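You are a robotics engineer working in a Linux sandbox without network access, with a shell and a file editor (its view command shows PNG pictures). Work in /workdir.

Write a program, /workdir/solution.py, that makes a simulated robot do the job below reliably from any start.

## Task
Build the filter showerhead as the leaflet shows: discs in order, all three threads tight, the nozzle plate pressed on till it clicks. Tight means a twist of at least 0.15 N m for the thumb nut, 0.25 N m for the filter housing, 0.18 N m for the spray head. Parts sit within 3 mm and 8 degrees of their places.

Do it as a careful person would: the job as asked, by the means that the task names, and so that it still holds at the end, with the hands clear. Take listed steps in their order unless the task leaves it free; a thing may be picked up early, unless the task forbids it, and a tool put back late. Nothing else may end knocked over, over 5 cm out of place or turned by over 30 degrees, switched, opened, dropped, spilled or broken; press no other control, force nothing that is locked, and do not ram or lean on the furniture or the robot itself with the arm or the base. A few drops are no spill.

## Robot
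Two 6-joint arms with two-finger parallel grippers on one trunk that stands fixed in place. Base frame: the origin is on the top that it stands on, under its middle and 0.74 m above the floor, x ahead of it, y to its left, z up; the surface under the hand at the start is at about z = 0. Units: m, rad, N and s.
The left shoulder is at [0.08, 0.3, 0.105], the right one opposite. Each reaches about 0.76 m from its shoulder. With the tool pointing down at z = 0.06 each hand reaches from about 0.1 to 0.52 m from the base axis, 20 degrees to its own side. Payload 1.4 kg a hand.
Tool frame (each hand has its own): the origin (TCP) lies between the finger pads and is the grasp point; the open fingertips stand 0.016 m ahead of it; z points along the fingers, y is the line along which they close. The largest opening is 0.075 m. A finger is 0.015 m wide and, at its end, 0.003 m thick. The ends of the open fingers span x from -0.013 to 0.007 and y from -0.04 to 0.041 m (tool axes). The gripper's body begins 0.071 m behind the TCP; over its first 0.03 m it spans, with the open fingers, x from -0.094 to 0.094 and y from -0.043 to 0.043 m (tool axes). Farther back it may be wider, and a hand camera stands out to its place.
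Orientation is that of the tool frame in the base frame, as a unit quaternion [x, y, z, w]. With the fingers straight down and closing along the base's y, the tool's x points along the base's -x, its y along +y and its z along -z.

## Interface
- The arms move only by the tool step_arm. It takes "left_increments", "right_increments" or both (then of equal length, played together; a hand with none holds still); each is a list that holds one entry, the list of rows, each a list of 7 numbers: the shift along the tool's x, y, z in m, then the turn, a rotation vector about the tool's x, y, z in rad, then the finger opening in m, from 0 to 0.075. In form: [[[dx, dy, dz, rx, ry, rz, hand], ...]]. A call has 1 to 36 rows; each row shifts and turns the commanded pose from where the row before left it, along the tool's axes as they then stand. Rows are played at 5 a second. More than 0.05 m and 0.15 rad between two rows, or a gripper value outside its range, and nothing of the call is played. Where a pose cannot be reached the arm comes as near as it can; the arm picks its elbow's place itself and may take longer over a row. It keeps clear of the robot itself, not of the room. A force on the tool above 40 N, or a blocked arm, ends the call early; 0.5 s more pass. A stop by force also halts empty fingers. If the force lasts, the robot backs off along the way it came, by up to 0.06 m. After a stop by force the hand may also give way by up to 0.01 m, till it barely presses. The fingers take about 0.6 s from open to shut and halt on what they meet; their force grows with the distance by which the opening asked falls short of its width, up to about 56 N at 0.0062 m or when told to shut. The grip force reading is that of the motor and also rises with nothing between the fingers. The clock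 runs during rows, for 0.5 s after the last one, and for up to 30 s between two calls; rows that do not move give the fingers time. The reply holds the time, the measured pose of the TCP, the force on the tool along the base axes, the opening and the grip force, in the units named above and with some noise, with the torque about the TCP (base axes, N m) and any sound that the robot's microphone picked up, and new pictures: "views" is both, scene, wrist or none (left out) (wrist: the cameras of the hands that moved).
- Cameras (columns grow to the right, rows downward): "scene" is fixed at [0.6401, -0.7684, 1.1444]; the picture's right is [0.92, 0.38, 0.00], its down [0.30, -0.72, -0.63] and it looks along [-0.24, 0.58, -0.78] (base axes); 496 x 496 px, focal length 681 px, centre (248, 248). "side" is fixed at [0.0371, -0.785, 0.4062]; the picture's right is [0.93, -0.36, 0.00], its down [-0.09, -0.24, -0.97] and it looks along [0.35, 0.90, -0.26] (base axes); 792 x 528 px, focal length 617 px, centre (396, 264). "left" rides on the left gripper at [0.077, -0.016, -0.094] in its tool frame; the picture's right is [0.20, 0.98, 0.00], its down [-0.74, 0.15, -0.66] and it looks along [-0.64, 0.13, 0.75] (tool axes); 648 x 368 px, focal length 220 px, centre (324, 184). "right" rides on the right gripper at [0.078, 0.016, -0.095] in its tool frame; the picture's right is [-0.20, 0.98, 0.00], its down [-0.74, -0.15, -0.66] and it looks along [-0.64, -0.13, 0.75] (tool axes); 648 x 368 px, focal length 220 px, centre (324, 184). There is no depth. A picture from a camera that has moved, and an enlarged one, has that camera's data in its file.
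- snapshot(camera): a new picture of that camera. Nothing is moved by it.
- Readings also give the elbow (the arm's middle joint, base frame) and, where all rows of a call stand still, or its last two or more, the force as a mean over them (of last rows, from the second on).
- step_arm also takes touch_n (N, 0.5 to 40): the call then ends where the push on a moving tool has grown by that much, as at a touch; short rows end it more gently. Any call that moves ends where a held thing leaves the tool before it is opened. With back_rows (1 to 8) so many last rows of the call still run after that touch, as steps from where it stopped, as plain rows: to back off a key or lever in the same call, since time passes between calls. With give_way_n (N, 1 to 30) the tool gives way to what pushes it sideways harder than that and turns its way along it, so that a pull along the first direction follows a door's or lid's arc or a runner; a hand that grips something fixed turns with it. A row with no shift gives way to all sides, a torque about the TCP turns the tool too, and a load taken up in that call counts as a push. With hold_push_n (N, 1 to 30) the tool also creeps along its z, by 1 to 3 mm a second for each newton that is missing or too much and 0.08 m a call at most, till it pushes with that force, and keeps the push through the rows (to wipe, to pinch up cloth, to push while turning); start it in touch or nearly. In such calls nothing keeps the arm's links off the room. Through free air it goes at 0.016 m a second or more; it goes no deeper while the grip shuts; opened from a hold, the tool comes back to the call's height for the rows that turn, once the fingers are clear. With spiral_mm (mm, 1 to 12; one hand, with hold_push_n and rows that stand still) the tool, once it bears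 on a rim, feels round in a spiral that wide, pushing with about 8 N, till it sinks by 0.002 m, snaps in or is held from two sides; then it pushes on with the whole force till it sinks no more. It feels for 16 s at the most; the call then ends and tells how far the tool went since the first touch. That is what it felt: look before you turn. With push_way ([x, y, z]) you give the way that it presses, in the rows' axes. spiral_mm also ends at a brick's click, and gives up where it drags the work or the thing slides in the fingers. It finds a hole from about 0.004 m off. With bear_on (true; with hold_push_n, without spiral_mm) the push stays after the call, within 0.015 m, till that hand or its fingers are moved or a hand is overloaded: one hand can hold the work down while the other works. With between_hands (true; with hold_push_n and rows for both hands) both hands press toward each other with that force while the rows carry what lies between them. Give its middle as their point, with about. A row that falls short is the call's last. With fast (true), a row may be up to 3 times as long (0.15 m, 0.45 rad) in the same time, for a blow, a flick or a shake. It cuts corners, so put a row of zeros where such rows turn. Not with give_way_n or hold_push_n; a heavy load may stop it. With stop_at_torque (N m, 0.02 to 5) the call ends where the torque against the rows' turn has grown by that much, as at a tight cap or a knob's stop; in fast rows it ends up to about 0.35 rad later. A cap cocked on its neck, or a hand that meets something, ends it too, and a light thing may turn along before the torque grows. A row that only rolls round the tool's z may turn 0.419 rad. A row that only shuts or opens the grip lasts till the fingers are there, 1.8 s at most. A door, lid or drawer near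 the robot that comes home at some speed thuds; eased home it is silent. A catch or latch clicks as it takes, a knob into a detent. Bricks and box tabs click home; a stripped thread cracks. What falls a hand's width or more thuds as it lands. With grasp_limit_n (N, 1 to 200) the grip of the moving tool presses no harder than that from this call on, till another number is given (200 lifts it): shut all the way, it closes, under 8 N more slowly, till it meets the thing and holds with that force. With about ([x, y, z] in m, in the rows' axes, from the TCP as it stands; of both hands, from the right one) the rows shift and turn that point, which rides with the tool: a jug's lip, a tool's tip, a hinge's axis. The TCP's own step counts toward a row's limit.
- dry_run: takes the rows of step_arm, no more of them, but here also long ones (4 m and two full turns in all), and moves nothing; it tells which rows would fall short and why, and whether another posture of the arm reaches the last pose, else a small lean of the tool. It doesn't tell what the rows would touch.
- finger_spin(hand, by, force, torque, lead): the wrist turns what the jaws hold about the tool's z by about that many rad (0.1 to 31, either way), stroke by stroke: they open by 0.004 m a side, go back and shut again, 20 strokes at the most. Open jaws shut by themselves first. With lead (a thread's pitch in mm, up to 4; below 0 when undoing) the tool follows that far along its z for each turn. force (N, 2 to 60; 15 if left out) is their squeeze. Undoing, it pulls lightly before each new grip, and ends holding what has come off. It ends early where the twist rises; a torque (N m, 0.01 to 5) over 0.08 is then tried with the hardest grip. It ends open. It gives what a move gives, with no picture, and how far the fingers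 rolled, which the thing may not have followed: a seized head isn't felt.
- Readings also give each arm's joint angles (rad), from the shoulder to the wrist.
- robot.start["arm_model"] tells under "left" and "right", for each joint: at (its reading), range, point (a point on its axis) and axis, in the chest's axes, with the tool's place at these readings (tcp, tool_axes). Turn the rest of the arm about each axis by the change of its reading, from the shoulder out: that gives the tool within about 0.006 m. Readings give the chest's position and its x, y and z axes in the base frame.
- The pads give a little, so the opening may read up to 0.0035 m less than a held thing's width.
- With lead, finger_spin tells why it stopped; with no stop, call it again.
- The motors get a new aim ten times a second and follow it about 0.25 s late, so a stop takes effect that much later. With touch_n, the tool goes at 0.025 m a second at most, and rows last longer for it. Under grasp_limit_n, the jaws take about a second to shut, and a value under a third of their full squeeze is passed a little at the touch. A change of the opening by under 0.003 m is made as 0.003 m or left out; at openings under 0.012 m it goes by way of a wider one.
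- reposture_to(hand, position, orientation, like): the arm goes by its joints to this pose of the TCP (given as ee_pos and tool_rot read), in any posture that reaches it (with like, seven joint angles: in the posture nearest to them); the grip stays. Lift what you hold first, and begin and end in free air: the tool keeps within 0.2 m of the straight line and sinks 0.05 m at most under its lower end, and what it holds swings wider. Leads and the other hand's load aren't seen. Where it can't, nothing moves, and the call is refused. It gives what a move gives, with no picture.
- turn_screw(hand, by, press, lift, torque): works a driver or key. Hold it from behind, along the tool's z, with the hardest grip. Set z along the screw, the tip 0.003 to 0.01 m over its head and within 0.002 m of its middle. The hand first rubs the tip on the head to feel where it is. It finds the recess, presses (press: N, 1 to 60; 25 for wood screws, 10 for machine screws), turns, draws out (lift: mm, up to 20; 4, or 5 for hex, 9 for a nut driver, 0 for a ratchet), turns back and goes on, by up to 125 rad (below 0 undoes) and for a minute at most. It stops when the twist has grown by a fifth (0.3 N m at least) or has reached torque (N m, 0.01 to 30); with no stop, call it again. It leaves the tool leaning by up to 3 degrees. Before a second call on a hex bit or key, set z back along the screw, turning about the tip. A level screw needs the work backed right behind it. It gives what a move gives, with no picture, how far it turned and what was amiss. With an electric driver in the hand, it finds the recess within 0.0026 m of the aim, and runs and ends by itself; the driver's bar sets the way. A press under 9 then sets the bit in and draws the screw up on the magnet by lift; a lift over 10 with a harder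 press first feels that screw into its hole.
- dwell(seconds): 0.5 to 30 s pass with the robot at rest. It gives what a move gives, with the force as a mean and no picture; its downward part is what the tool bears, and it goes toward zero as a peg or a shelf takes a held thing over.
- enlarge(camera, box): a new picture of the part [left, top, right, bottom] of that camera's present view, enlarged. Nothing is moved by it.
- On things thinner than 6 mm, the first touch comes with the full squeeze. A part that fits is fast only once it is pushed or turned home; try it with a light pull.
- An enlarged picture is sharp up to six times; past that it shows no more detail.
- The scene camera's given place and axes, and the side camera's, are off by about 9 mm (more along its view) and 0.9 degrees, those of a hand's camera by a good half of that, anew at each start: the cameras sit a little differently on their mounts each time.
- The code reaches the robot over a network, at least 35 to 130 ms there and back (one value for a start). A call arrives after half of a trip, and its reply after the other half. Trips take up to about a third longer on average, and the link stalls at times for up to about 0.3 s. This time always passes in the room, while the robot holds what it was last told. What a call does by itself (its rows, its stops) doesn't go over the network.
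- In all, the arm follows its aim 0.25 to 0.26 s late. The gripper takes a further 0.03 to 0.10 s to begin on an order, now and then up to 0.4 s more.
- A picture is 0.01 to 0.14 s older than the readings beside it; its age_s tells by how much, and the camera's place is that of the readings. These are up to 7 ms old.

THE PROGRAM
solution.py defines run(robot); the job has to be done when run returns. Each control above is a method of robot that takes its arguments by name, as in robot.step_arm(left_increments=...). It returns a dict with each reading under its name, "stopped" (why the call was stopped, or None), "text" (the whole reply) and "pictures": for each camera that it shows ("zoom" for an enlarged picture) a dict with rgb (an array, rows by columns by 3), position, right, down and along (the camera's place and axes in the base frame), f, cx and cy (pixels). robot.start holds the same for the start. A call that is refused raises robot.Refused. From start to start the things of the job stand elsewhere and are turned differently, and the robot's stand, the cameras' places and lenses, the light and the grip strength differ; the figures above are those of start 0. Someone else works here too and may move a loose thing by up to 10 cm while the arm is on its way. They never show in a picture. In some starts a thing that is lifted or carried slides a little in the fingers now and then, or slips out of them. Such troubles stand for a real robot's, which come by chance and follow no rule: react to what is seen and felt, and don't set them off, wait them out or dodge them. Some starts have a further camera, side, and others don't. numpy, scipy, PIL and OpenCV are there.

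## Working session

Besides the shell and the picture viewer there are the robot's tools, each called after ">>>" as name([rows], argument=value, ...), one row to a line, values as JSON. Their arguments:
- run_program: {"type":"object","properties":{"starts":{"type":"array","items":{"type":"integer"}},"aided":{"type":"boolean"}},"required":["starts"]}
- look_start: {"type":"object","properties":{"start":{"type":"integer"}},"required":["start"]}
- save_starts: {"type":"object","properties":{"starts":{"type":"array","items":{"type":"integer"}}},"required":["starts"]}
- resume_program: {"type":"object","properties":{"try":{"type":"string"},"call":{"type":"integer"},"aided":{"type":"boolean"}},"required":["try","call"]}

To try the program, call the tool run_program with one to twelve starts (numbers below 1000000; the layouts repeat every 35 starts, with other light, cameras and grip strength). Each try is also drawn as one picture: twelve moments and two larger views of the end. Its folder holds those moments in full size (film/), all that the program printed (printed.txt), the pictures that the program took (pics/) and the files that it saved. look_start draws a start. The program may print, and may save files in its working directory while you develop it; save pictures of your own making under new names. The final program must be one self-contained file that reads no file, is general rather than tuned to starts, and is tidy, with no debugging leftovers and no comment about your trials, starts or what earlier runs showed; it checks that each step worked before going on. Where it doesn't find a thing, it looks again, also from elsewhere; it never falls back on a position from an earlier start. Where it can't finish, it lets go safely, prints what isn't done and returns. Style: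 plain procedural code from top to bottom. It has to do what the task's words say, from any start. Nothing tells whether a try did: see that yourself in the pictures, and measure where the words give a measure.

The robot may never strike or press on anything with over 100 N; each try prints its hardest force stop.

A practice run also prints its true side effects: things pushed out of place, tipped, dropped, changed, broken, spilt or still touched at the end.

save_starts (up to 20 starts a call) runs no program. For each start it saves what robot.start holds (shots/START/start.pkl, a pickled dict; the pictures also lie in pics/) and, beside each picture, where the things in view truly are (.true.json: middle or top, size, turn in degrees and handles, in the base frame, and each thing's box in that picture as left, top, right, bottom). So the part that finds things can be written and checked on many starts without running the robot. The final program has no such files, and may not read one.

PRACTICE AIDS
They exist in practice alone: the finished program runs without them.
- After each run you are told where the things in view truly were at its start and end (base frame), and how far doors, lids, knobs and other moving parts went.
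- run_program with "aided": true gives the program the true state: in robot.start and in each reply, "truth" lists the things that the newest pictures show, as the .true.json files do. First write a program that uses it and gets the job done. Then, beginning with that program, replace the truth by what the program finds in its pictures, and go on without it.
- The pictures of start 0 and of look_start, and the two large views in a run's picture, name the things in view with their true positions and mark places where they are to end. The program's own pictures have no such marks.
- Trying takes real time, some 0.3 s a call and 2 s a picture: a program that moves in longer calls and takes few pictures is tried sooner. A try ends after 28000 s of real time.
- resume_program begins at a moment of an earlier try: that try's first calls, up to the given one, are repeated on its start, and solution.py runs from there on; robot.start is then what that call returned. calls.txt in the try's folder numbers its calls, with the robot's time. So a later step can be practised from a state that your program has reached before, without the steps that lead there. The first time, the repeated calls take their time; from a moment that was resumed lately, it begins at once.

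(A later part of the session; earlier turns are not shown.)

```bash
cd /workdir; cat src/i_parts.py src/j_take.py
```

```text
# ---------------------------------------------------------------- the parts

def profile(*rows):
    """Radius and height (mm) along the side of a round body, and whether a rim shows there."""
    return np.array(rows, float) * [0.001, 0.001, 1]


def disc(hole, radius, height):
    return profile((hole, 0, 1), (radius, 0, 0), (radius, 0.3, 1), (radius, height - 0.7, 1), (radius - 0.7, height, 0),
                   (hole + 1.4, height, 0), (hole, height - 1.4, 1), (hole, 0, 0))


def band(inner, outer, height):
    return profile((inner, 0.5, 1), (inner + 0.5, 0, 0), (outer - 0.5, 0, 0), (outer, 0.5, 1), (outer, height - 0.5, 1),
                   (outer - 0.5, height, 0), (inner + 0.5, height, 0), (inner, height - 0.5, 1), (inner, 0.5, 0))


DISC, MESH = disc(5.6, 23, 13), disc(5.6, 23, 8)

# The marks by which each thing is found, and its shape.
KINDS = {
    "leaflet": ("leaflet", None), "board": ("board", None),
    "stand": ("block", profile((0, 52, 0), (31, 52, 1), (31, 60, 1), (24.3, 60, 0), (24.3, 73, 0), (23, 74, 1), (4.9, 74, 0),
                               (4.9, 154, 1), (4.5, 154, 0), (4.5, 165.5, 0), (4.1, 166, 0), (4.1, 168, 1), (0, 168, 0))),
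    "copper disc": ("copper", DISC), "clay disc": ("clay", DISC), "zeolite disc": ("zeolite", DISC),
    "carbon disc": ("carbon", DISC), "thumb nut": ("nut", disc(5.3, 14, 13)),
    "first mesh": ("pale", MESH), "second mesh": ("pale", MESH), "calcium disc": ("pale", DISC),
    "spray head": ("head", profile((0, 0, 0), (15.6, 0, 1), (15.6, 24.7, 0), (29, 43.5, 0), (29, 53.5, 1), (25, 53.5, 0),
                                   (25, 60.8, 0), (23.8, 62, 1), (0, 62, 0))),
    "nozzle plate": ("plate", profile((0, 0, 0), (29, 0, 1), (29, 10.5, 1), (27, 12.5, 0), (0, 12.5, 0))),
    "flow limiter": ("limiter", profile((0, 0, 0), (5.2, 0, 0), (6.5, 1, 1), (6.5, 18.5, 1), (5.2, 20, 1), (0, 20, 0))),
    "housing": ("housing", profile((0, 16, 0), (24.8, 16, 0), (24.8, 1.5, 0), (26.3, 0, 1), (29, 0, 1), (29, 16, 1), (28.4, 16, 0),
                                   (28.4, 110.5, 1), (28.4, 113.5, 1), (24, 116, 0), (10.4, 116, 0), (10.2, 131, 1),
                                   (8.4, 131, 0), (7, 129.6, 1), (7, 120, 0), (0, 120, 0))),
    "seal": ("seal", band(25, 29.4, 5)), "washer": ("washer", band(7.1, 10.4, 5)),
}


def thing_at(name, pose):
    """A thing lying at a pose of its marks; its play says how far it may be from there sideways, in height and in tilt."""
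    axes = tipped(pose)
    thing = {"name": name, "shape": KINDS[name][1], "p": pose[:3], "axis": axes[:, 2], "yaw": pose[5], "play": (0.01, 0.001, 0)}
    if name == "housing":
        thing.update(p=pose[:3] + axes @ [-0.0655, 0, 0.029], axis=axes[:, 0], play=(0.01, 0.002, 0.05))
    elif name in ("seal", "washer"):
        thing.update(p=pose[:3] + 0.0175 * axes[:, 2], play=(0.005, 0.003, 0.2))
    return thing


def middle_of(thing):
    return thing["p"] + (0 if thing["shape"] is None else thing["axis"] * thing["shape"][:, 1].max() / 2)


def note(thing):
    """Enters a thing, with the room that it takes, among those that are known."""
    name, p, yaw = thing["name"], thing["p"], thing["yaw"]
    if name == "leaflet":
        posts = [post(p + turn(2, yaw) @ [0, y, 0], 0, top, (0.215, 0.1 - top / 3), yaw) for y, top in ((0.012, 0.04), (0.02, 0.1), (0.03, 0.16), (0.04, 0.22), (0.05, 0.28))]
    elif name == "board":
        posts = [post(p, 0, 0.008, (0.07, 0.04), yaw), post(p + turn(2, yaw) @ [-0.024, 0, 0], 0, 0.016, (0.015, 0.034), yaw),
                 post(p + turn(2, yaw) @ [0.046, 0, 0], 0, 0.014, (0.006, 0.006), yaw)]
    elif name == "stand":
        posts = [post(p, 0, 0.031, (0.051, 0.041), yaw), post(p, 0, 0.006, (0.071, 0.012), yaw), post(p, 0.031, 0.075), post(p, 0.005, 0.168)]
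    elif name == "housing":
        yaw = np.arctan2(thing["axis"][1], thing["axis"][0])
        posts = [post(middle_of(thing), 0, top, (0.066, half), yaw) for half, top in ((0.029, 0.044), (0.02, 0.058))]
    else:
        radius, height = thing["shape"][:, :2].max(0)
        posts = [post(middle_of(thing), radius, p[2] + height + radius * norm(thing["axis"][:2]))]
    things[name] = dict(thing, posts=posts)


def spot(name, views, middle=np.array([0.35, 0.05]), reach=0.62):
    """The thing where it fits these views best, and how sure that is; 1 is a clear sight."""
    kind, shape = KINDS[name]
    posts = obstacles(*things) if kind in ("seal", "washer") else obstacles(name, "seal", "washer")
    best = None, 0
    for pose, like in candidates(kind, views, middle, reach, posts, 12 if kind in ("housing", "block") else 3):
        if kind in ("seal", "washer"):
            pose, like = improve(kind, views, pose, np.array([0.004, 0.004, 0.002, 0.3, 0.3, 0]), 400)
        thing = thing_at(name, pose)
        sure = like if shape is None else 0.6 * like + refine([thing], views, (5, 3, 2, 1))[0]
        if kind == "block":
            turns = np.c_[np.tile([*thing["p"], 0, 0], (60, 1)), np.radians(np.arange(0, 180, 3))]
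            thing["yaw"] = turns[likeness(kind, views, turns).argmax(), 5]
        if sure > best[1]:
            best = thing, sure
    return best


# ---------------------------------------------------------------- looking over the table

SURVEY = np.array([[-0.3, -0.3, 1.7, 1.3, 0.3, -1.1], [0, -0.3, 1.8, 1.2, 0.5, -1.7], [0.2, -0.2, 1.4, 1.4, 0.6, -1.9],
                   [1, -0.1, 1.7, 1.4, 1, -1.2], [1.1, -0.5, 1.9, 1.3, 0.4, -1.8], [0.4, -0.5, 1.8, 1.3, 0.2, -1.2],
                   [-0.2, -0.45, 1.8, 1.35, 0, 0], [-0.6, -0.4, 1.8, 1.3, -0.4, 1.4]])


def sweep(hand):
    """Pictures of the table from high postures."""
    views = []
    for q in SURVEY:
        travel(hand, q * [SIDE[hand], 1, 1, 1, SIDE[hand], SIDE[hand]])
        views.append(snapshot(hand))
    travel(hand, REST)
    return views


def identify(views):
    """Calibrates the arms on the views and finds everything in them."""
    calibrate_roughly(views)
    for name in KINDS:
        if name == "spray head":
            discs = [thing for thing in things.values() if thing["shape"] is not None]
            refine(discs, views, (3, 2, 1), arms=True)
            pale = sorted(discs[-3:], key=lambda thing: thing["p"][2] + thing["shape"][:, 1].max())
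            for thing, called in zip(pale, ("first mesh", "second mesh", "calcium disc")):
                thing.update(name=called, shape=KINDS[called][1], p=thing["p"] * [1, 1, 0])
            for thing in discs:
                note(thing)
        near = (things["board"]["p"], 0.08) if name in ("seal", "washer") else (np.array([0.35, 0.05]), 0.85 if name == "leaflet" else 0.62)
        thing, sure = spot(name, views, *near)
        thing["sure"] = sure  # dev
        note(thing)


def look_at(hand, point, tilt=0.3, distance=0.2, swing=0.0, slant=-0.25, more_posts=()):
    """Takes a hand's camera to where it sees a point about as asked; tells whether there is such a place.

    The swing is counted from the way the arm reaches out, the slant from the middle of the picture toward the fingers."""
    wishes = np.stack(np.meshgrid(np.arange(-1.8, 1.81, 0.15), np.arange(-0.6, 0.61, 0.15), (1, 1.2, 1.45)), -1).reshape(-1, 3)
    axes = tool_axes(bearing(hand, point) + swing + wishes[:, 0], tilt + wishes[:, 1])
    offset, camera = camera_at(hand, np.zeros(3), axes)
    q = joints_for(hand, point - offset - unit(camera @ [0, slant, 1]) * distance * wishes[:, 2:], axes)
    cost = norm(wishes * [1, 1.5, 1.5] - [0, 0, 1.5])
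    cost[(slack(q) < 0.08) | (clearance(hand, q, np.vstack([obstacles(), *more_posts]), 0.04) < 0.02)] = np.inf
    if np.isfinite(cost.min()):
        travel(hand, q[cost.argmin()])
    return np.isfinite(cost.min())


def survey():
    for hand in SIDE:
        follow(hand, np.linspace(joints(hand), REST, 9)[1:])
    views = []
    for hand in SIDE:
        views += sweep(hand)
        find_cast(views[-len(SURVEY):])
        find_tips(views[-len(SURVEY):])
    state["views"] = list(views)
    identify(views)
    rod = things["stand"]["p"] * [1, 1, 0] + [0, 0, 0.11]
    for hand in SIDE:
        for tilt, distance, swing, slant in ((0.6, 0.19, -0.9, -0.2), (0.85, 0.17, 0, 0), (0.6, 0.19, 0.9, -0.2)):
            if look_at(hand, rod, tilt, distance, swing, slant):
                views += [close_up(hand, rod, 0.075), snapshot(hand)]
        travel(hand, REST)
    firm = [things[name] for name in KINDS if name not in ("leaflet", "board", "housing", "seal", "washer")]
    for thing in firm:
        thing.update(p=thing["p"] * [1, 1, 0], play=(0.01, 0, 0))
    refine(firm, views, (14, 7, 3, 2, 1), arms=True)
    for thing in firm:
        note(thing)
    for name in ("board", "housing", "seal", "washer"):
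        note(spot(name, views, middle_of(things[name]), 0.025)[0])
    return views


# ---------------------------------------------------------------- taking a part

def fitting(entry, lands, seat, tips, beyond, grip, tilts):
    return {"entry": entry / 1000, "lands": lands / 1000, "seat": seat / 1000, "tips": tips / 1000, "beyond": beyond / 1000,
            "grip": grip, "tilts": np.radians(tilts)}


# The parts in the leaflet's order. Heights (mm) of a part's foot where it meets the tower, where it is let go and where it ends up;
# how far the fingertips stand over its foot and beyond its middle; the grip in N; the tilts of the hand that suit it.
PARTS = {
    "seal": fitting(74, 88, 60, 1.3, 0, 12, (48, 45, 42)),
    "first mesh": fitting(168, 74, 74, 1.2, 0.5, 15, (42,)),
    "copper disc": fitting(168, 82, 82, 1.5, 1, 15, (38, 42)),
    "calcium disc": fitting(168, 95, 95, 1.5, 1, 15, (34, 38, 30, 42)),
    "carbon disc": fitting(168, 108, 108, 1.5, 1, 15, (34, 38, 30, 42)),
    "clay disc": fitting(168, 121, 121, 1.5, 1, 15, (34, 38, 30, 42)),
    "zeolite disc": fitting(168, 134, 134, 1.5, 1, 15, (34, 38, 30, 42)),
    "second mesh": fitting(168, 147, 147, 1.2, 0.5, 15, (34, 38, 30, 42)),
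    "thumb nut": fitting(168, 164, 155, 3.5, 1.5, 40, (38, 42, 34, 30)),
    "housing": fitting(155, 70.7, 65.2, 70, 10, 30, (60, 66, 72, 78, 84, 90)),
    "flow limiter": fitting(196, 187, 185, 11.5, 1, 10, (42, 46, 38, 34, 30)),
    "washer": fitting(205, 208, 196.2, 1, 0, 3, (42, 46, 50, 38, 34, 30)),
    "spray head": fitting(201, 188, 183, 39, 4, 30, (50, 55, 45, 60, 40)),
    "nozzle plate": fitting(245, 238.2, 236.7, 1.5, 1, 15, (42, 38, 34)),
}
# For each thread: the twist (N m) at which running it down ends, and that to which it is tightened, well over what is asked.
THREADS = {"thumb nut": (0.22, 0.3), "housing": (0.28, 0.45), "spray head": (0.22, 0.34)}
# For each rubber ring: the force (N) that pushes it home.
RINGS = {"seal": 6, "washer": 3}
CORNER = np.array([0.007, 0, 0.016])
HEADINGS = np.radians(np.arange(-180, 180, 6))
LIFTS = np.array([[0, 0, 0], [0, 0, 0.02], [0, 0, 0.045], [0, 0, 0.075]])


def size_of(name):
    """The radius and height of a part."""
    return KINDS[name][1][:, :2].max(0)


def span_of(name):
    """The width of what the fingers close on, and how far its middle lies beside the part's: the seal is taken by its wall."""
    inner, outer = KINDS[name][1][0, 0], size_of(name)[0]
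    return (outer - inner, (outer + inner) / 2) if name == "seal" else (2 * outer, 0)


def gap_for(name):
    return min(WIDE, span_of(name)[0] + (0.01 if name == "seal" else 0.016))


def tower_at(height):
    return np.array([*things["stand"]["p"][:2], height])


def hold_pose(name, p, axis, heading, tilt):
    """The tool pose that holds a part whose foot is at p. A ring overhangs its rest, so there the fingers reach under its foot."""
    axes = frame(axis) @ tool_axes(heading, tilt)
    beyond = PARTS[name]["beyond"] + 0.008 * (tilt - np.clip(tilt, 0.5, 1.05))
    tips = -0.001 if name in RINGS and 0.012 < p[2] < 0.025 and axis[2] > 0.93 else PARTS[name]["tips"]
    return p + apply(frame(axis) @ turn(2, heading), [beyond, span_of(name)[1], tips]) - axes @ CORNER, axes


def clear_height(name):
    """The height of a part's foot at which it is well above the tower."""
    return max(PARTS[name]["entry"], 0.168) + 0.02


def around_tower(name):
    """The obstacles for a hand that works on the tower."""
    posts = obstacles(name)
    return posts[(norm(posts[:, :2] - tower_at(0)[:2]) > 0.01) | (posts[:, 4] > 0)]


def heading_costs(hand, name, p, axes, gap):
    """How awkward each heading is for going down the tower; the tool poses are those for height 0."""
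    heights = np.linspace(PARTS[name]["seat"], clear_height(name), 4)
    cost = awkwardness(hand, p[:, None] + heights[:, None] * UP, axes[:, None], around_tower(name), gap)
    return cost + 0.2 * abs((HEADINGS - bearing(hand, tower_at(0)) + np.pi) % (2 * np.pi) - np.pi)


def best_at_tower(hand, name, tilt):
    """How awkward it is to put a part on the tower with this hand and tilt, and the best heading for it."""
    cost = heading_costs(hand, name, *hold_pose(name, tower_at(0), UP, HEADINGS, tilt), gap_for(name))
    return cost.min(), HEADINGS[cost.argmin()]


def best_on_table(hand, thing, tilt):
    """How awkward it is to take a thing where it lies with this hand and tilt, and the best heading for it."""
    name = thing["name"]
    p, axes = hold_pose(name, thing["p"], thing["axis"], HEADINGS, tilt)
    roll = abs(axes[:, 2, 1])
    level = roll < 0.4
    cost = awkwardness(hand, p[level, None] + LIFTS, axes[level, None], obstacles(name), gap_for(name)) + 4 * roll[level]
    cost += 0.05 * (1 + unit(axes[level, :2, 0]) @ unit(thing["p"] - foot(hand))[:2])
    cost += sum(0.3 * np.maximum(np.cos(HEADINGS[level] - grasp[2]), 0) ** 4 for grasp in tried if grasp[0] == name)
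    return cost.min(), HEADINGS[level][cost.argmin()]


def choose_grasp(thing, uses):
    """The cost, hand, tilt and heading of the best way to take a thing, among uses given as cost, hand and tilt."""
    best = np.inf, None, None, None
    for use, hand, tilt in sorted(uses):
        if use < best[0]:
            cost, heading = best_on_table(hand, thing, tilt)
            best = (use + cost, hand, tilt, heading) if use + cost < best[0] else best
    return best


def uses_at_tower(name):
    return [(best_at_tower(hand, name, tilt)[0] + 0.03 * rank, hand, tilt) for hand in SIDE for rank, tilt in enumerate(PARTS[name]["tilts"])]


def free_places(name):
    """A part as it would lie at various free places of the table."""
    places = np.stack(np.meshgrid(np.arange(0.2, 0.56, 0.02), np.arange(-0.36, 0.37, 0.02)), -1).reshape(-1, 2)
    room, laid = beside(places, obstacles(name)).min(1) - max(size_of(name) * [1, 0.5]), []
    around = np.c_[places, np.zeros(len(places))][:, None] + hoop(35, 0)
    bare = sum(sample(painted(view, "table"), project(view, around)) for view in state["views"])
    room[(bare[..., 0] / (bare[..., 1] + 0.1)).mean(-1) < 0.5] = 0
    while room.max() > 0.015 and len(laid) < 120:
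        place = places[room.argmax()]
        room[norm(places - place) < 0.07] = 0
        for yaw in np.radians(np.arange(-90, 91, 30)) if name == "housing" else (0,):
            thing = thing_at(name, np.array([*place, 0, 0, 0, yaw]))
            laid.append(thing if name == "housing" else dict(thing, p=thing["p"] * [1, 1, 0]))
    return laid


def choose_shift(thing, uses):
    """The cost, hand, tilt and heading of the best way to move a thing to an easier place, and the thing as it will lie there."""
    tilts = np.radians(range(70, 131, 10) if thing["name"] == "housing" else range(0, 41, 10))
    picks = sorted((*best_on_table(hand, thing, tilt), hand, tilt) for hand in SIDE for tilt in tilts)[:4]
    best = np.inf, None, None, None, None
    for laid in free_places(thing["name"]):
        cost, hand, tilt, _ = choose_grasp(laid, [(cost, hand, tilt) for cost, _, hand, tilt in picks])
        if cost < best[0]:
            cost += choose_grasp(laid, [use for use in uses if use[0] + cost < best[0]])[0]
        if cost < best[0]:
            best = cost, hand, tilt, best_on_table(hand, thing, tilt)[1], laid
    return best


def best_fit(guesses, view, reach):
    """The guess that fits a view best once it is refined, and how sure that is; a clear fit ends the search."""
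    sure = []
    while len(sure) < len(guesses) and max(sure, default=0) < 0.55:
        sure.append(refine([guesses[len(sure)]], [view], (reach, 3, 1.5, 0.7))[0] - 0.02 * bool(sure))
    return guesses[np.argmax(sure)], max(sure)


def seen_closely(hand, thing, reach):
    """The thing as a close look from this hand shows it, or None if it is not within reach (mm) of its place."""
    view = close_up(hand, middle_of(thing), max(size_of(thing["name"]) * [1, 0.5]) + reach / 1000)
    guesses = [dict(thing, play=(reach / 2000, 0.003, thing["play"][2]))]
    guesses += [dict(guesses[0], p=thing["p"] + farther * unit(thing["p"] - view["p"]), axis=UP if thing["axis"][2] > 0.97 else thing["axis"])
                for farther in (-reach / 2000, 0, reach / 2000)]
    seen, sure = best_fit(guesses, view, reach)
    trace("look", view, [seen], f"{thing['name']} {sure:.2f} {np.round((seen['p'] - thing['p']) * 1000, 1)} {np.round(seen['axis'], 2)}", [thing])  # dev
    return seen if sure > 0.36 else None


def holding(hand, name):
    span = span_of(name)[0]
    return (span / 5 if name in RINGS else span - 0.007) < width(hand) < span + 0.003


def grip(hand, name):
    """Closes the fingers on a part and tells whether they hold it."""
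    fingers(hand, 0, PARTS[name]["grip"])
    send(hand, still(hand, 3))
    return holding(hand, name)


def keep_in_hand(hand, thing):
    """Notes how a thing sits in a hand."""
    p, axes = pose(hand)
    held.clear()
    held.update(thing, hand=hand, p=(thing["p"] - p) @ axes, axis=thing["axis"] @ axes)
    radius, height = size_of(thing["name"])
    load[hand] = [(*(held["p"] + along * held["axis"]), radius) for along in np.linspace(min(radius, height / 2), max(height - radius, height / 2), 3)]


def in_hand(hand):
    p, axes = pose(hand)
    thing = dict(held, p=p + axes @ held["p"], axis=axes @ held["axis"])
    return dict(thing, dent=axes[:, 1] * max(0.96 - width(hand) / span_of("washer")[0], 0)) if held["name"] == "washer" else thing


def let_go(hand):
    load[hand] = ()
    fingers(hand, gap_for(held["name"]), step=0.0031)


def take(name, hand, tilt, heading):
    """Picks a part up; tells whether it was at its place and came along."""
    thing = things[name]
    fingers(hand, gap_for(name))
    p, axes = hold_pose(name, thing["p"], thing["axis"], heading, tilt)
    travel(hand, joints_for(hand, p + LIFTS[-1], axes))
    for reach in (12, 5):
        thing = seen_closely(hand, thing, reach)
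        if thing is None:
            glide(hand, p + LIFTS[-1], axes)
            return False
        p, axes = hold_pose(name, thing["p"], thing["axis"], heading, tilt)
        if reach > 5:
            near = p + (size_of(name)[1] * abs(thing["axis"][2]) / 4 + 0.018) * UP
            glide(hand, near + 0.002 * UP, axes, 0.01)
            settle(hand, near, axes, 0.001, 4)
    sink(hand, p, axes, 0.009)
    say("  at", np.round((pose(hand)[0] - p) * 1000, 1))  # dev
    gripped = grip(hand, name)
    say("  grip", status(hand))  # dev
    at, turned = pose(hand)
    keep_in_hand(hand, dict(thing, p=thing["p"] - ((middle_of(thing) - at) @ turned[:, 1] + span_of(name)[1]) * turned[:, 1]))
    tried.append((name, hand, heading))
    if not gripped:
        let_go(hand)
    glide(hand, p + LIFTS[-1], axes)
    if gripped and not holding(hand, name):
        raise Slip(f"the {name} did not come along")
    return gripped


def carry_pose(hand, goal, axes=None, axis=UP):
    """The tool pose, with about these axes, at which the held part has its foot at the goal and this axis."""
    axes = pose(hand)[1] if axes is None else axes
    lean = np.cross(axes @ held["axis"], axis)
    axes = rot(unit(lean) * np.arcsin(norm(lean))) @ axes
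    return goal - axes @ held["p"], axes


def lay_down(hand, laid, tilt):
    """Puts the held part on the table, to lie as given."""
    axes = hold_pose(laid["name"], laid["p"], laid["axis"], best_on_table(hand, laid, tilt)[1], tilt)[1]
    p, axes = carry_pose(hand, laid["p"], axes, laid["axis"])
    travel(hand, joints_for(hand, p + LIFTS[-1], axes))
    glide(hand, p + 0.015 * UP, axes)
    sink(hand, p - 0.002 * UP, axes, 0.009)
    let_go(hand)
    note(laid)
    glide(hand, p + LIFTS[-1], axes)


def find_again(name, place):
    """Looks for a part near a place, then all over the table."""
    views = []
    for hand in sorted(SIDE, key=lambda hand: norm(place - foot(hand))):
        for swing in (-0.6, 0.6):
            if len(views) < 2 and look_at(hand, place * [1, 1, 0], 0.2, 0.3, swing):
                views.append(snapshot(hand))
        travel(hand, REST)
    thing, sure = spot(name, views, place, 0.16) if views else (None, 0)
    if views: say("  near", round(sure, 2), thing and thing["p"]); [trace("again", view, [thing] if thing else [], name) for view in views]  # dev
    if sure < 0.8:
        state["views"] = sweep("left") + sweep("right")
        thing, sure = spot(name, views + state["views"])
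        say("  far", round(sure, 2), thing and thing["p"]); [trace("sweep", view, [thing] if thing else [], name, n=k) for k, view in enumerate(state["views"])]  # dev
    if sure < 0.6:
        raise Trouble(f"the {name} is nowhere to be seen")
    note(thing)


def fetch(name):
    """Takes a part in a way that suits the tower, by way of an easier place if need be; gives the hand and its tilt."""
    uses, shifted = uses_at_tower(name), False
    for _ in range(6):
        cost, hand, tilt, heading = choose_grasp(things[name], uses)
        shift = choose_shift(things[name], uses) if cost > 0.6 and not shifted or np.isinf(cost) else (np.inf,)
        laid = None
        say(name, hand, round(cost, 2), "shift", shift[:2])  # dev
        if shift[0] + 0.2 < cost:
            cost, hand, tilt, heading, laid = shift
        if np.isinf(cost):
            raise Trouble(f"neither hand can take the {name}")
        travel(OTHER[hand], REST)
        say("  take", np.degrees([tilt, heading]).round(), np.round(things[name]["p"] * 1000), np.round(things[name]["axis"], 2))  # dev
        if not take(name, hand, tilt, heading):
            find_again(name, middle_of(things[name]))
        elif laid is None:
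            return hand, tilt
        else:
            lay_down(hand, laid, tilt)
            travel(hand, REST)
            shifted = True
    raise Trouble(f"the {name} could not be picked up")
```

```bash
cd /workdir; cat src/k_fit.py src/l_run.py src/dev.py; cat mk.sh
```

```text
# ---------------------------------------------------------------- putting a part on the tower

def watch_tower(hand, height, heading):
    """Sets a hand's camera to see the tower across a heading; tells whether it got there."""
    swing = (heading - bearing(hand, tower_at(0))) % np.pi - np.pi / 2
    return look_at(hand, tower_at(height), 0.7, 0.25, swing, 0, [post(tower_at(0), 0.085, 0.4)])


def tower_in(view, height):
    """How far the tower seems shifted, at a height, and tilted in a view, and how sure that is."""
    tower = dict(things["stand"], play=(0.003, 0.0005, 0.01))
    sure = refine([tower], [view], (6, 3, 1.5, 0.7))[0]
    state["tower"] = tower  # dev
    return np.array([tower["p"] + height * tower["axis"] - tower_at(height), tower["axis"] - UP]), sure


def seen_on_tower(guesses, hands, reach):
    """A part at the tower as the hands' cameras show it, measured from the tower itself; None if they show it near none of the guesses."""
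    weights, offsets, thing = [], [], guesses[0]
    for hand in hands:
        view = close_up(hand, thing["p"] - 0.005 * UP, 0.045)
        askew, sure = tower_in(view, thing["p"][2])
        part, clear = best_fit([dict(guess, p=guess["p"] + askew[0], play=(reach / 2000, reach / 2000, 0.1)) for guess in guesses], view, reach)
        trace("tower", view, [state["tower"], part], f"{hand} {sure:.2f} {clear:.2f} {np.round(askew[0] * 1000, 1)} {np.round((part['p'] - askew[0] - tower_at(0)) * 1000, 1)} {np.round(np.degrees(part['axis'] - askew[1])[:2], 1)}", [things["stand"], thing])  # dev
        if min(sure, clear) > 0.2:
            side = unit(np.cross(UP, thing["p"] - view["p"]))
            weights.append(np.outer(side, side) + 0.03 * np.eye(3))
            offsets.append(weights[-1] @ (np.array([part["p"], part["axis"]]) - askew).T)
    if not weights:
        return None
    p, axis = np.linalg.solve(sum(weights), sum(offsets)).T
    return dict(thing, p=p, axis=unit(axis))


def swivelled(hand, angle):
    """The held part as it would be had it turned between the fingertips."""
    thing, (p, axes) = in_hand(hand), pose(hand)
    tips, turned = p + axes @ CORNER, rot(angle * axes[:, 1])
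    return dict(thing, p=tips + turned @ (thing["p"] - tips), axis=turned @ thing["axis"])


def align(hand, hands, goal):
    """Measures how the part sits in the fingers and brings it upright to the goal over the tower."""
    for reach in (10, 4, 4, 4):
        if not holding(hand, held["name"]):
            raise Slip(f"the {held['name']} is no longer in the fingers")
        part = seen_on_tower([swivelled(hand, angle) for angle in (0, 0.2, -0.2, 0.4, -0.4)], hands, reach)
        if part is None:
            raise Trouble(f"the {held['name']} is not seen in the fingers")
        say("  off", np.round((part["p"] - goal) * 1000, 1), np.round(np.degrees(part["axis"][:2]), 1))  # dev
        keep_in_hand(hand, part)
        axis = part["axis"] if held["name"] == "seal" else UP
        settle(hand, *carry_pose(hand, goal, axis=axis), 0.0007, 4)
        if norm((part["p"] - goal)[:2]) < 0.002 and norm(part["axis"] - axis) < 0.05:
            return


def lower(hand, name, offset):
    """Lets the held part down to where it lands; tells whether it got there."""
    entry, lands = PARTS[name]["entry"], PARTS[name]["lands"]
    axis = in_hand(hand)["axis"] if name == "seal" else UP
    sink(hand, *carry_pose(hand, tower_at(max(entry - 0.006, lands - 0.002)) + offset, axis=axis), 0.015)
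    say("  sunk", np.round((in_hand(hand)["p"] - tower_at(0)) * 1000, 1), status(hand))  # dev
    if in_hand(hand)["p"][2] > max(entry - 0.003, lands + 0.002):
        return False
    if lands < entry - 0.007:
        sink(hand, *carry_pose(hand, tower_at(lands - 0.002) + offset), 0.008)
        say("  landed", np.round((in_hand(hand)["p"] - tower_at(0)) * 1000, 1), status(hand))  # dev
    return in_hand(hand)["p"][2] < lands + 0.003 + 0.3 * max(entry - lands, 0)


def rise(hand, height):
    p, axes = pose(hand)
    glide(hand, p + height * UP, axes, 0.008)


def put_on(name):
    """Fetches a part and lets it go on the tower."""
    hand, tilt = fetch(name)
    heading, over = best_at_tower(hand, name, tilt)[1], max(PARTS[name]["entry"] + 0.008, PARTS[name]["lands"] + 0.002)
    p, axes = carry_pose(hand, tower_at(0), tool_axes(heading, tilt))
    travel(hand, joints_for(hand, p + clear_height(name) * UP, axes))
    hands = [hand, OTHER[hand]] if watch_tower(OTHER[hand], over, heading) else [hand]
    glide(hand, p + (over + 0.002) * UP, axes, 0.006)
    settle(hand, p + over * UP, axes, 0.001, 3)
    for offset in np.vstack([np.zeros((2, 3)), hoop(1.2, 0, 4)]):
        align(hand, hands, tower_at(over) + offset)
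        if lower(hand, name, offset):
            break
        rise(hand, over - in_hand(hand)["p"][2])
    else:
        raise Trouble(f"the {name} does not go on")
    let_go(hand)
    note(dict(things[name], p=tower_at(PARTS[name]["lands"]), axis=UP))
    rise(hand, clear_height(name) - PARTS[name]["lands"])
    return hands


# ---------------------------------------------------------------- driving a part home

def tips_height(hand):
    p, axes = pose(hand)
    return (p + axes @ CORNER)[2]


def tips_over(name, tilt, gap, avoided=()):
    """Brings the handiest pair of fingertips over the tower, across the avoided headings; gives the hand, heading and pose for height 0."""
    axes = tool_axes(HEADINGS, tilt)
    p = tower_at(0) - axes @ CORNER
    costs = {hand: heading_costs(hand, name, p, axes, gap) + sum(np.cos(HEADINGS - heading) ** 2 for heading in avoided) for hand in SIDE}
    hand = min(SIDE, key=lambda hand: costs[hand].min())
    k = costs[hand].argmin()
    if np.isinf(costs[hand][k]):
        raise Trouble(f"neither hand can press on the {name}")
    travel(OTHER[hand], REST)
    fingers(hand, gap)
    travel(hand, joints_for(hand, p[k] + (clear_height(name) + 0.01) * UP, axes[k]))
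    return hand, HEADINGS[k], p[k], axes[k]


def bear_down(hand, goal, force):
    """Pushes down toward a posture ever harder, up to a force or a snap, and eases off; tells whether a snap was heard."""
    heard, push = False, 0
    while push < force and not heard:
        if not follow(hand, [goal] * 3, 1, push + np.array([1, 2, 3])):
            return "heard:" in state["reply"]["text"]
        heard, push = "heard:" in state["reply"]["text"], push + 3
    say("  pushed", push, round(tips_height(hand) * 1000, 1), status(hand))  # dev
    follow(hand, [joints(hand)] * (push // 3 + 1), 1, np.arange(push, -1, -3))
    return heard


def comb(name):
    """Centres a ring and pushes it down with a fingertip on each side, in two directions; tells whether it is felt in its seat."""
    entry, seat, (outer, height) = PARTS[name]["entry"], PARTS[name]["seat"], size_of(name)
    used, felt, wide, top = [], 0, 2 * outer + 0.016, seat + height
    for count in range(7):
        hand, heading, p, axes = tips_over(name, np.radians(50), wide, used[-1:])
        glide(hand, p + (entry + 0.015) * UP, axes, 0.008)
        settle(hand, p + (entry + 0.013) * UP, axes, 0.001, 3)
        view = close_up(hand, tower_at(entry - 0.012), 0.045)
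        askew, sure = tower_in(view, entry)
        trace("comb", view, [state["tower"]], f"{hand} {sure:.2f} {np.round(askew[0] * 1000, 1)}", [things["stand"]])  # dev
        p = p + (sure > 0.2) * (askew[0] @ axes[:, 1]) * axes[:, 1]
        if not felt:
            sink(hand, p + (seat + 0.003) * UP, axes)
            fingers(hand, 2 * outer - 0.001, 3, 0.0031)
            say("  centred", round(tips_height(hand) * 1000, 1), status(hand), state["gaps"])  # dev
            fingers(hand, wide)
            trace("combed", close_up(hand, tower_at(top), 1.7 * size_of(name)[0]), [], "centred")  # dev
            glide(hand, p + (entry + 0.014) * UP, axes, 0.005)
        fingers(hand, 2 * KINDS[name][1][0, 0] + 0.002)
        settle(hand, p + (entry + 0.012) * UP, axes, 0.0007, 3)
        sink(hand, p + (top - 0.001) * UP, axes, 0.03)
        say("  combed", round(tips_height(hand) * 1000, 1))  # dev
        bear_down(hand, joints_for(hand, p + top * UP, axes), RINGS[name] + 3 * (count > 1 and not felt))
        miss = tips_height(hand) - top
        trace("combed", close_up(hand, tower_at(top), 1.7 * size_of(name)[0]), [], f"{miss * 1000:.1f}")  # dev
        rise(hand, clear_height(name) - tips_height(hand))
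        used, felt = used + [heading], (felt + 1) * (abs(miss) < 0.0025)
        if felt == 2 or miss < -0.0035:
            break
    return felt == 2


def press(name):
    """Presses on the middle of the plate with the shut fingertips; tells whether it clicked."""
    hand, _, p, axes = tips_over(name, np.radians(40), 0.0)
    top = PARTS[name]["lands"] + size_of(name)[1]
    sink(hand, p + (top - 0.002) * UP, axes)
    clicked = bear_down(hand, joints(hand), 36)
    rise(hand, 0.03)
    return clicked


def twist(hand):
    """The clockwise twist that a hand puts on the tower."""
    return reading(hand, "moment")[2] + np.cross(pose(hand)[0] - tower_at(0), reading(hand, "ft_force"))[2]


def heading_of(hand):
    return np.arctan2(*pose(hand)[1][1::-1, 2])


def widest_stroke(name):
    """The hand and tilt that turn a part farthest at one go, the heading at which to come down, and the stroke's first and last."""
    strokes = []
    for hand in SIDE:
        for rank, tilt in enumerate(PARTS[name]["tilts"]):
            cost, heading = best_at_tower(hand, name, tilt)
            turns = np.radians(np.arange(-120, 121, 5))
            p, axes = hold_pose(name, tower_at(PARTS[name]["seat"]), UP, heading + turns, tilt)
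            free = np.isfinite(awkwardness(hand, p[:, None], axes[:, None], around_tower(name), gap_for(name)))
            ends = np.r_[turns[~free | (slack(joints_for(hand, p, axes)) < 0.08)], turns[[0, -1]]]
            first, last = ends[ends >= 0].min() - 0.09, ends[ends <= 0].max() + 0.09
            strokes.append((cost + 0.1 * rank + last - first, hand, tilt, heading, heading + first, heading + last))
    if np.isinf(min(strokes)[0]):
        raise Trouble(f"neither hand can turn the {name}")
    return min(strokes)[1:]


def screw(name):
    """Runs a part down its thread stroke by stroke and tightens it; tells whether the twist was reached."""
    hand, tilt, heading, first, last = widest_stroke(name)
    lands, seat, (snug, tight) = PARTS[name]["lands"], PARTS[name]["seat"], THREADS[name]
    say("  screw", hand, np.degrees([tilt, heading, first, last]).round())  # dev
    height, done = lands, False

    def turn_to(end, step, **options):
        headings = np.linspace(heading, end, int(abs(end - heading) / step) + 2)[1:]
        return follow(hand, joints_for(hand, *hold_pose(name, tower_at(height), UP, headings, tilt)), **options)

    travel(OTHER[hand], REST)
    fingers(hand, gap_for(name))
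    travel(hand, joints_for(hand, *hold_pose(name, tower_at(clear_height(name)), UP, heading, tilt)))
    glide(hand, *hold_pose(name, tower_at(height), UP, heading, tilt), 0.008)
    for _ in range(int(60 / (first - last))):
        turn_to(first, 0.13)
        heading = first
        settle(hand, *hold_pose(name, tower_at(height), UP, heading, tilt), 0.001, 3)
        if not grip(hand, name):
            break
        if not turn_to(last, 0.08, push=2, stop_at_torque=snug):
            heading, twists = heading_of(hand), [twist(hand)]
            while not done and heading > last and len(twists) < 16 and (len(twists) < 6 or twists[-1] > snug - 0.05):
                turn_to(heading - 0.025, 0.03, rest=2)
                heading, twists, done = heading - 0.025, twists + [twist(hand)], twist(hand) > tight
            say("  twists", np.round(twists, 2))  # dev
        heading = heading_of(hand)
        say("  stroke", np.degrees(heading).round(), round(twist(hand), 2), round(height * 1000, 1), round((tips_height(hand) - PARTS[name]["tips"]) * 1000, 1), width(hand))  # dev
        height = max(seat, height - 0.0016 * (first - heading) / (2 * np.pi))
        follow(hand, [joints(hand)] * 2)
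        fingers(hand, gap_for(name))
        if done:
            break
    fingers(hand, gap_for(name))
    turn_to(best_at_tower(hand, name, tilt)[1], 0.13)
    rise(hand, clear_height(name) - height)
    return done


# ---------------------------------------------------------------- the job

def on_tower(name):
    """Guesses for a part on the tower, from its seat up to where it enters."""
    heights = np.linspace(PARTS[name]["seat"], PARTS[name]["entry"], int((PARTS[name]["entry"] - PARTS[name]["seat"]) / 0.008) + 2)
    return [dict(things[name], p=tower_at(height), axis=UP) for height in heights[:5]]


def look_on_tower(name):
    """The part as a look at the tower from the side shows it, or None."""
    for hand in SIDE:
        travel(hand, REST)
    for hand in sorted(SIDE, key=lambda hand: norm(tower_at(0) - foot(hand))):
        if watch_tower(hand, PARTS[name]["seat"], bearing(hand, tower_at(0)) + np.pi / 2):
            part = seen_on_tower(on_tower(name), [hand], 6)
            travel(hand, REST)
            if part is not None:
                return part
    return None


def seated(name, part):
    return part is not None and norm(part["p"] - tower_at(PARTS[name]["seat"])) < 0.003 and norm(part["axis"][:2]) < 0.12


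def drive_home(name, hands):
    """Pushes, screws or presses a part into its seat, as it needs; tells whether it sits there."""
    if name in RINGS:
        return comb(name)
    if name in THREADS or name == "nozzle plate":
        return (screw if name in THREADS else press)(name) and seated(name, look_on_tower(name))
    return seated(name, seen_on_tower(on_tower(name), hands[-1:], 6)) or seated(name, look_on_tower(name))


def fit(name):
    """Puts a part on the tower, drives it home and makes sure that it sits there."""
    seat = PARTS[name]["seat"]
    for _ in range(6):
        try:
            hands = put_on(name)
        except Slip:
            place = in_hand(held["hand"])["p"]
            say("SLIP", name, np.round(place * 1000)); truth(name)  # dev
            let_go(held["hand"])
            find_again(name, place)
            continue
        if not drive_home(name, hands):
            raise Trouble(f"the {name} does not sit in its place")
        shape = KINDS[name][1] + [0, seat, 0]
        note(dict(things[name], p=tower_at(seat), axis=UP))
        things["stand"]["shape"] = np.vstack([things["stand"]["shape"], [0, shape[0, 1], 0], shape, [0, shape[-1, 1], 0]])
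        built.append(name)
        return
    raise Trouble(f"the {name} keeps slipping out of the fingers")


def assemble():
    for name in PARTS:
        if name not in built:
            fit(name)
            done_with(name)  # dev


def run(robot):
    begin(robot)
    try:
        survey()
        done_with("survey")  # dev
        assemble()
    except (Trouble, robot.Refused) as trouble:
        print(f"Stopped: {trouble}. Not done: {', '.join(name for name in PARTS if name not in built)}.")
        checkpoint("stopped"); return  # dev
    for hand in SIDE:
        travel(hand, REST)


# ---- development only
import pickle, time, os
np.set_printoptions(precision=4,suppress=True,linewidth=200)
rad=np.radians
_command=command
def say(*a): open('log.txt','a').write(' '.join(str(x) for x in a)+'\n')
def command(name,**kw):
    r=_command(name,**kw); state['n']=state.get('n',0)+1
    if r.get('stopped'): say('STOP',state['n'],r['stopped'][:150])
    for l in r["text"].split("\n") if name!="dry_run" else []:
        if ('sound' in l or 'heard' in l or 'reach' in l or 'commanded' in l) and not l.startswith('stopped'): say('  TEXT',state['n'],l[:200])
    for t in r.get('truth',[]) or []: state.setdefault('truth',{})[t['name']]=t
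    return r
SLIM=('hand','other','q','gap','f','c','rgb','p','R')
def slim(v): return {k:x for k,x in v.items() if k in SLIM}
def checkpoint(tag):
    s={k:v for k,v in state.items() if k not in('robot','views')}
    for h in SIDE:
        if ('tips',h) in s: s['tips',h]=({k:x for k,x in state['tips',h][0].items() if k in('hand','q','gap','f','c')},state['tips',h][1])
    s['reply']={k:v for k,v in state['reply'].items() if k!='pictures'}
    if 'views' in state and state.get('saved') is not state['views']:
        state['viewfile']=s['viewfile']=f'views_{state["n"]}.pkl'; pickle.dump([slim(v) for v in state['views']],open(s['viewfile'],'wb')); state['saved']=state['views']
    s.pop('saved',None)
    pickle.dump((s,errors,aim,opening,load,things,held,built),open(f'ck_{tag.replace(" ","_")}.pkl','wb')); say('== checkpoint',tag,'call',state['n'],'t',state['reply']['t'],'cpu',round(time.process_time()))
def done_with(tag):
    if tag=='survey': say(' '.join(f"{n[:4]}:{t.get('sure',0)*100:.0f}" for n,t in things.items()))
    checkpoint(tag)
def restore(robot,path):
    s,*rest=pickle.load(open('/workdir/runs/'+path,'rb')); state.update(s,robot=robot)
    for a,b in zip((errors,aim,opening,load,things,held),rest): a.update(b)
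    if len(rest)>6: built[:]=rest[6]; state['views']=pickle.load(open('/workdir/runs/'+os.path.dirname(path)+'/'+s['viewfile'],'rb'))
def status(h):
    return f"n{state['n']} F {reading(h,'ft_force')} w {width(h)} g {reading(h,'grasp_force')}"
TN={'first mesh':'mesh','second mesh':'mesh','housing':'filter housing','seal':'housing seal','washer':'rubber','copper disc':'copper','clay disc':'clay','zeolite disc':'zeo','carbon disc':'carb','calcium disc':'calc'}
def trace(tag,view,objs,text,first=(),n=None):
    if n is None: say(' ',tag,state['n'],text)
    os.makedirs('views',exist_ok=True)
    pickle.dump(dict(slim(view),objs=objs,first=first,text=text,errors=dict(errors),cast=state.get(('cast',view['hand']))),open(f'views/{state["n"]:04d}_{"" if n is None else "%02d_"%n}{tag}.pkl','wb'))
def truth(name,h=None):
    if 'truth' not in state: return
    r=command('step_arm',left_increments=[still('left',1)],views='both')
    for t in r.get('truth',[]):
        if t['name'].startswith(TN.get(name,name)):
            say('  TRUE',name,np.round(np.array(t['centre'])*1000).astype(int),'tilt',t['tilt'],'yaw',t['yaw'],'size',t['size'])
cat src/[a-z]_*.py src/dev.py $1 > solution.py
```

```bash
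cd /workdir; cat summ.py; cat sub.py; cat tr.py; python3 summ.py 052 3 | cut -c1-220 | head -70
```

```text
import sys,re,glob
for d in sorted(glob.glob(f'/workdir/runs/{sys.argv[1]}_start*'),key=lambda d:int(d.split('start')[1])):
    if len(sys.argv)>2 and d.split('start')[1] not in sys.argv[2:]: continue
    L=open(d+'/log.txt').read().split('\n'); out=[]; ev=[]; seg=[]
    for l in L:
        seg.append(l)
        if l.startswith(('STOP','SLIP','TROUBLE','  TRUE','  near','  far','NOTE')) and 'torque' not in l: ev.append(re.sub(r'stopped in |\(the readings.*|; the commanded.*','',l)[:130])
        if 'heard' in l: ev.append(l[:60])
        if l.startswith('== check'):
            m=re.match(r'== checkpoint (.*) call (\d+) t ([\d.]+)',l); c=lambda k:sum(x.startswith(k) for x in seg)
            out.append(f"{m[1][:5]}@{m[2]}"+''.join(f' {t}{c(k)}' for t,k,n in (('T','  take',1),('A','  off',2),('S','  sunk',1),('C','  comb ',0),('K','  stroke',0)) if c(k)>n)); seg=[]; t=m[3]
    print('##',d.split('/')[-1],'t',t,open(d+'/printed.txt').read().strip()[:100]); print('  '+' | '.join(out))
    for e in ev: print('    ',e)
def sub(f,a,b,n=1):
    p='/workdir/src/'+f; s=open(p).read(); assert s.count(a)>=1,(f,a); open(p,'w').write(s.replace(a,b))
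def between(f,a,b,new):
    p='/workdir/src/'+f; s=open(p).read(); i=s.index(a); j=s.index(b,i+1) if b else len(s); open(p,'w').write(s[:i]+new+s[j:])
from off import *
fake(0)
ims=[]
kw=dict(a.split('=') for a in sys.argv[1:] if '=' in a); cols=int(kw.get('cols',4)); scale=float(kw.get('scale',0.6)); plain=kw.get('plain')
for spec in [a for a in sys.argv[1:] if '=' not in a]:
    run,st,sel=spec.split(':')
    for f in sorted(glob.glob(f'runs/{run}_start{st}/views/*.pkl')):
        b=os.path.basename(f)[:-4]; n=int(b[:4])
        if not any((x.isalpha() and b.endswith('_'+x)) or (not x.isalpha() and int(x.split('-')[0])<=n<=int(x.split('-')[-1])) for x in sel.split(',')): continue
        v=fix(pickle.load(open(f,'rb'))); errors.update(v.get('errors',{})); im=v['rgb'].copy()
        if not plain:
            for o,c in zip(v.get('objs',[]),[(255,0,0),(0,255,0),(255,255,0)]):
                if o['shape'] is not None: draw(v,o['p']+contour(v,o)[0][::2],c,im)
        im=flip(im); cv2.putText(im,f'{st}:{b} '+v.get('text','')[:36],(4,20),0,0.6,(255,255,0),2); ims.append(im)
montage(ims,min(cols,len(ims)),'/workdir/m.png',scale); print(len(ims))
## 052_start3 t 541.9 Stopped: the seal does not sit in its place. Not done: seal, first mesh, copper disc, calcium disc, 
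  surve@56 | stopp@369 C7
```

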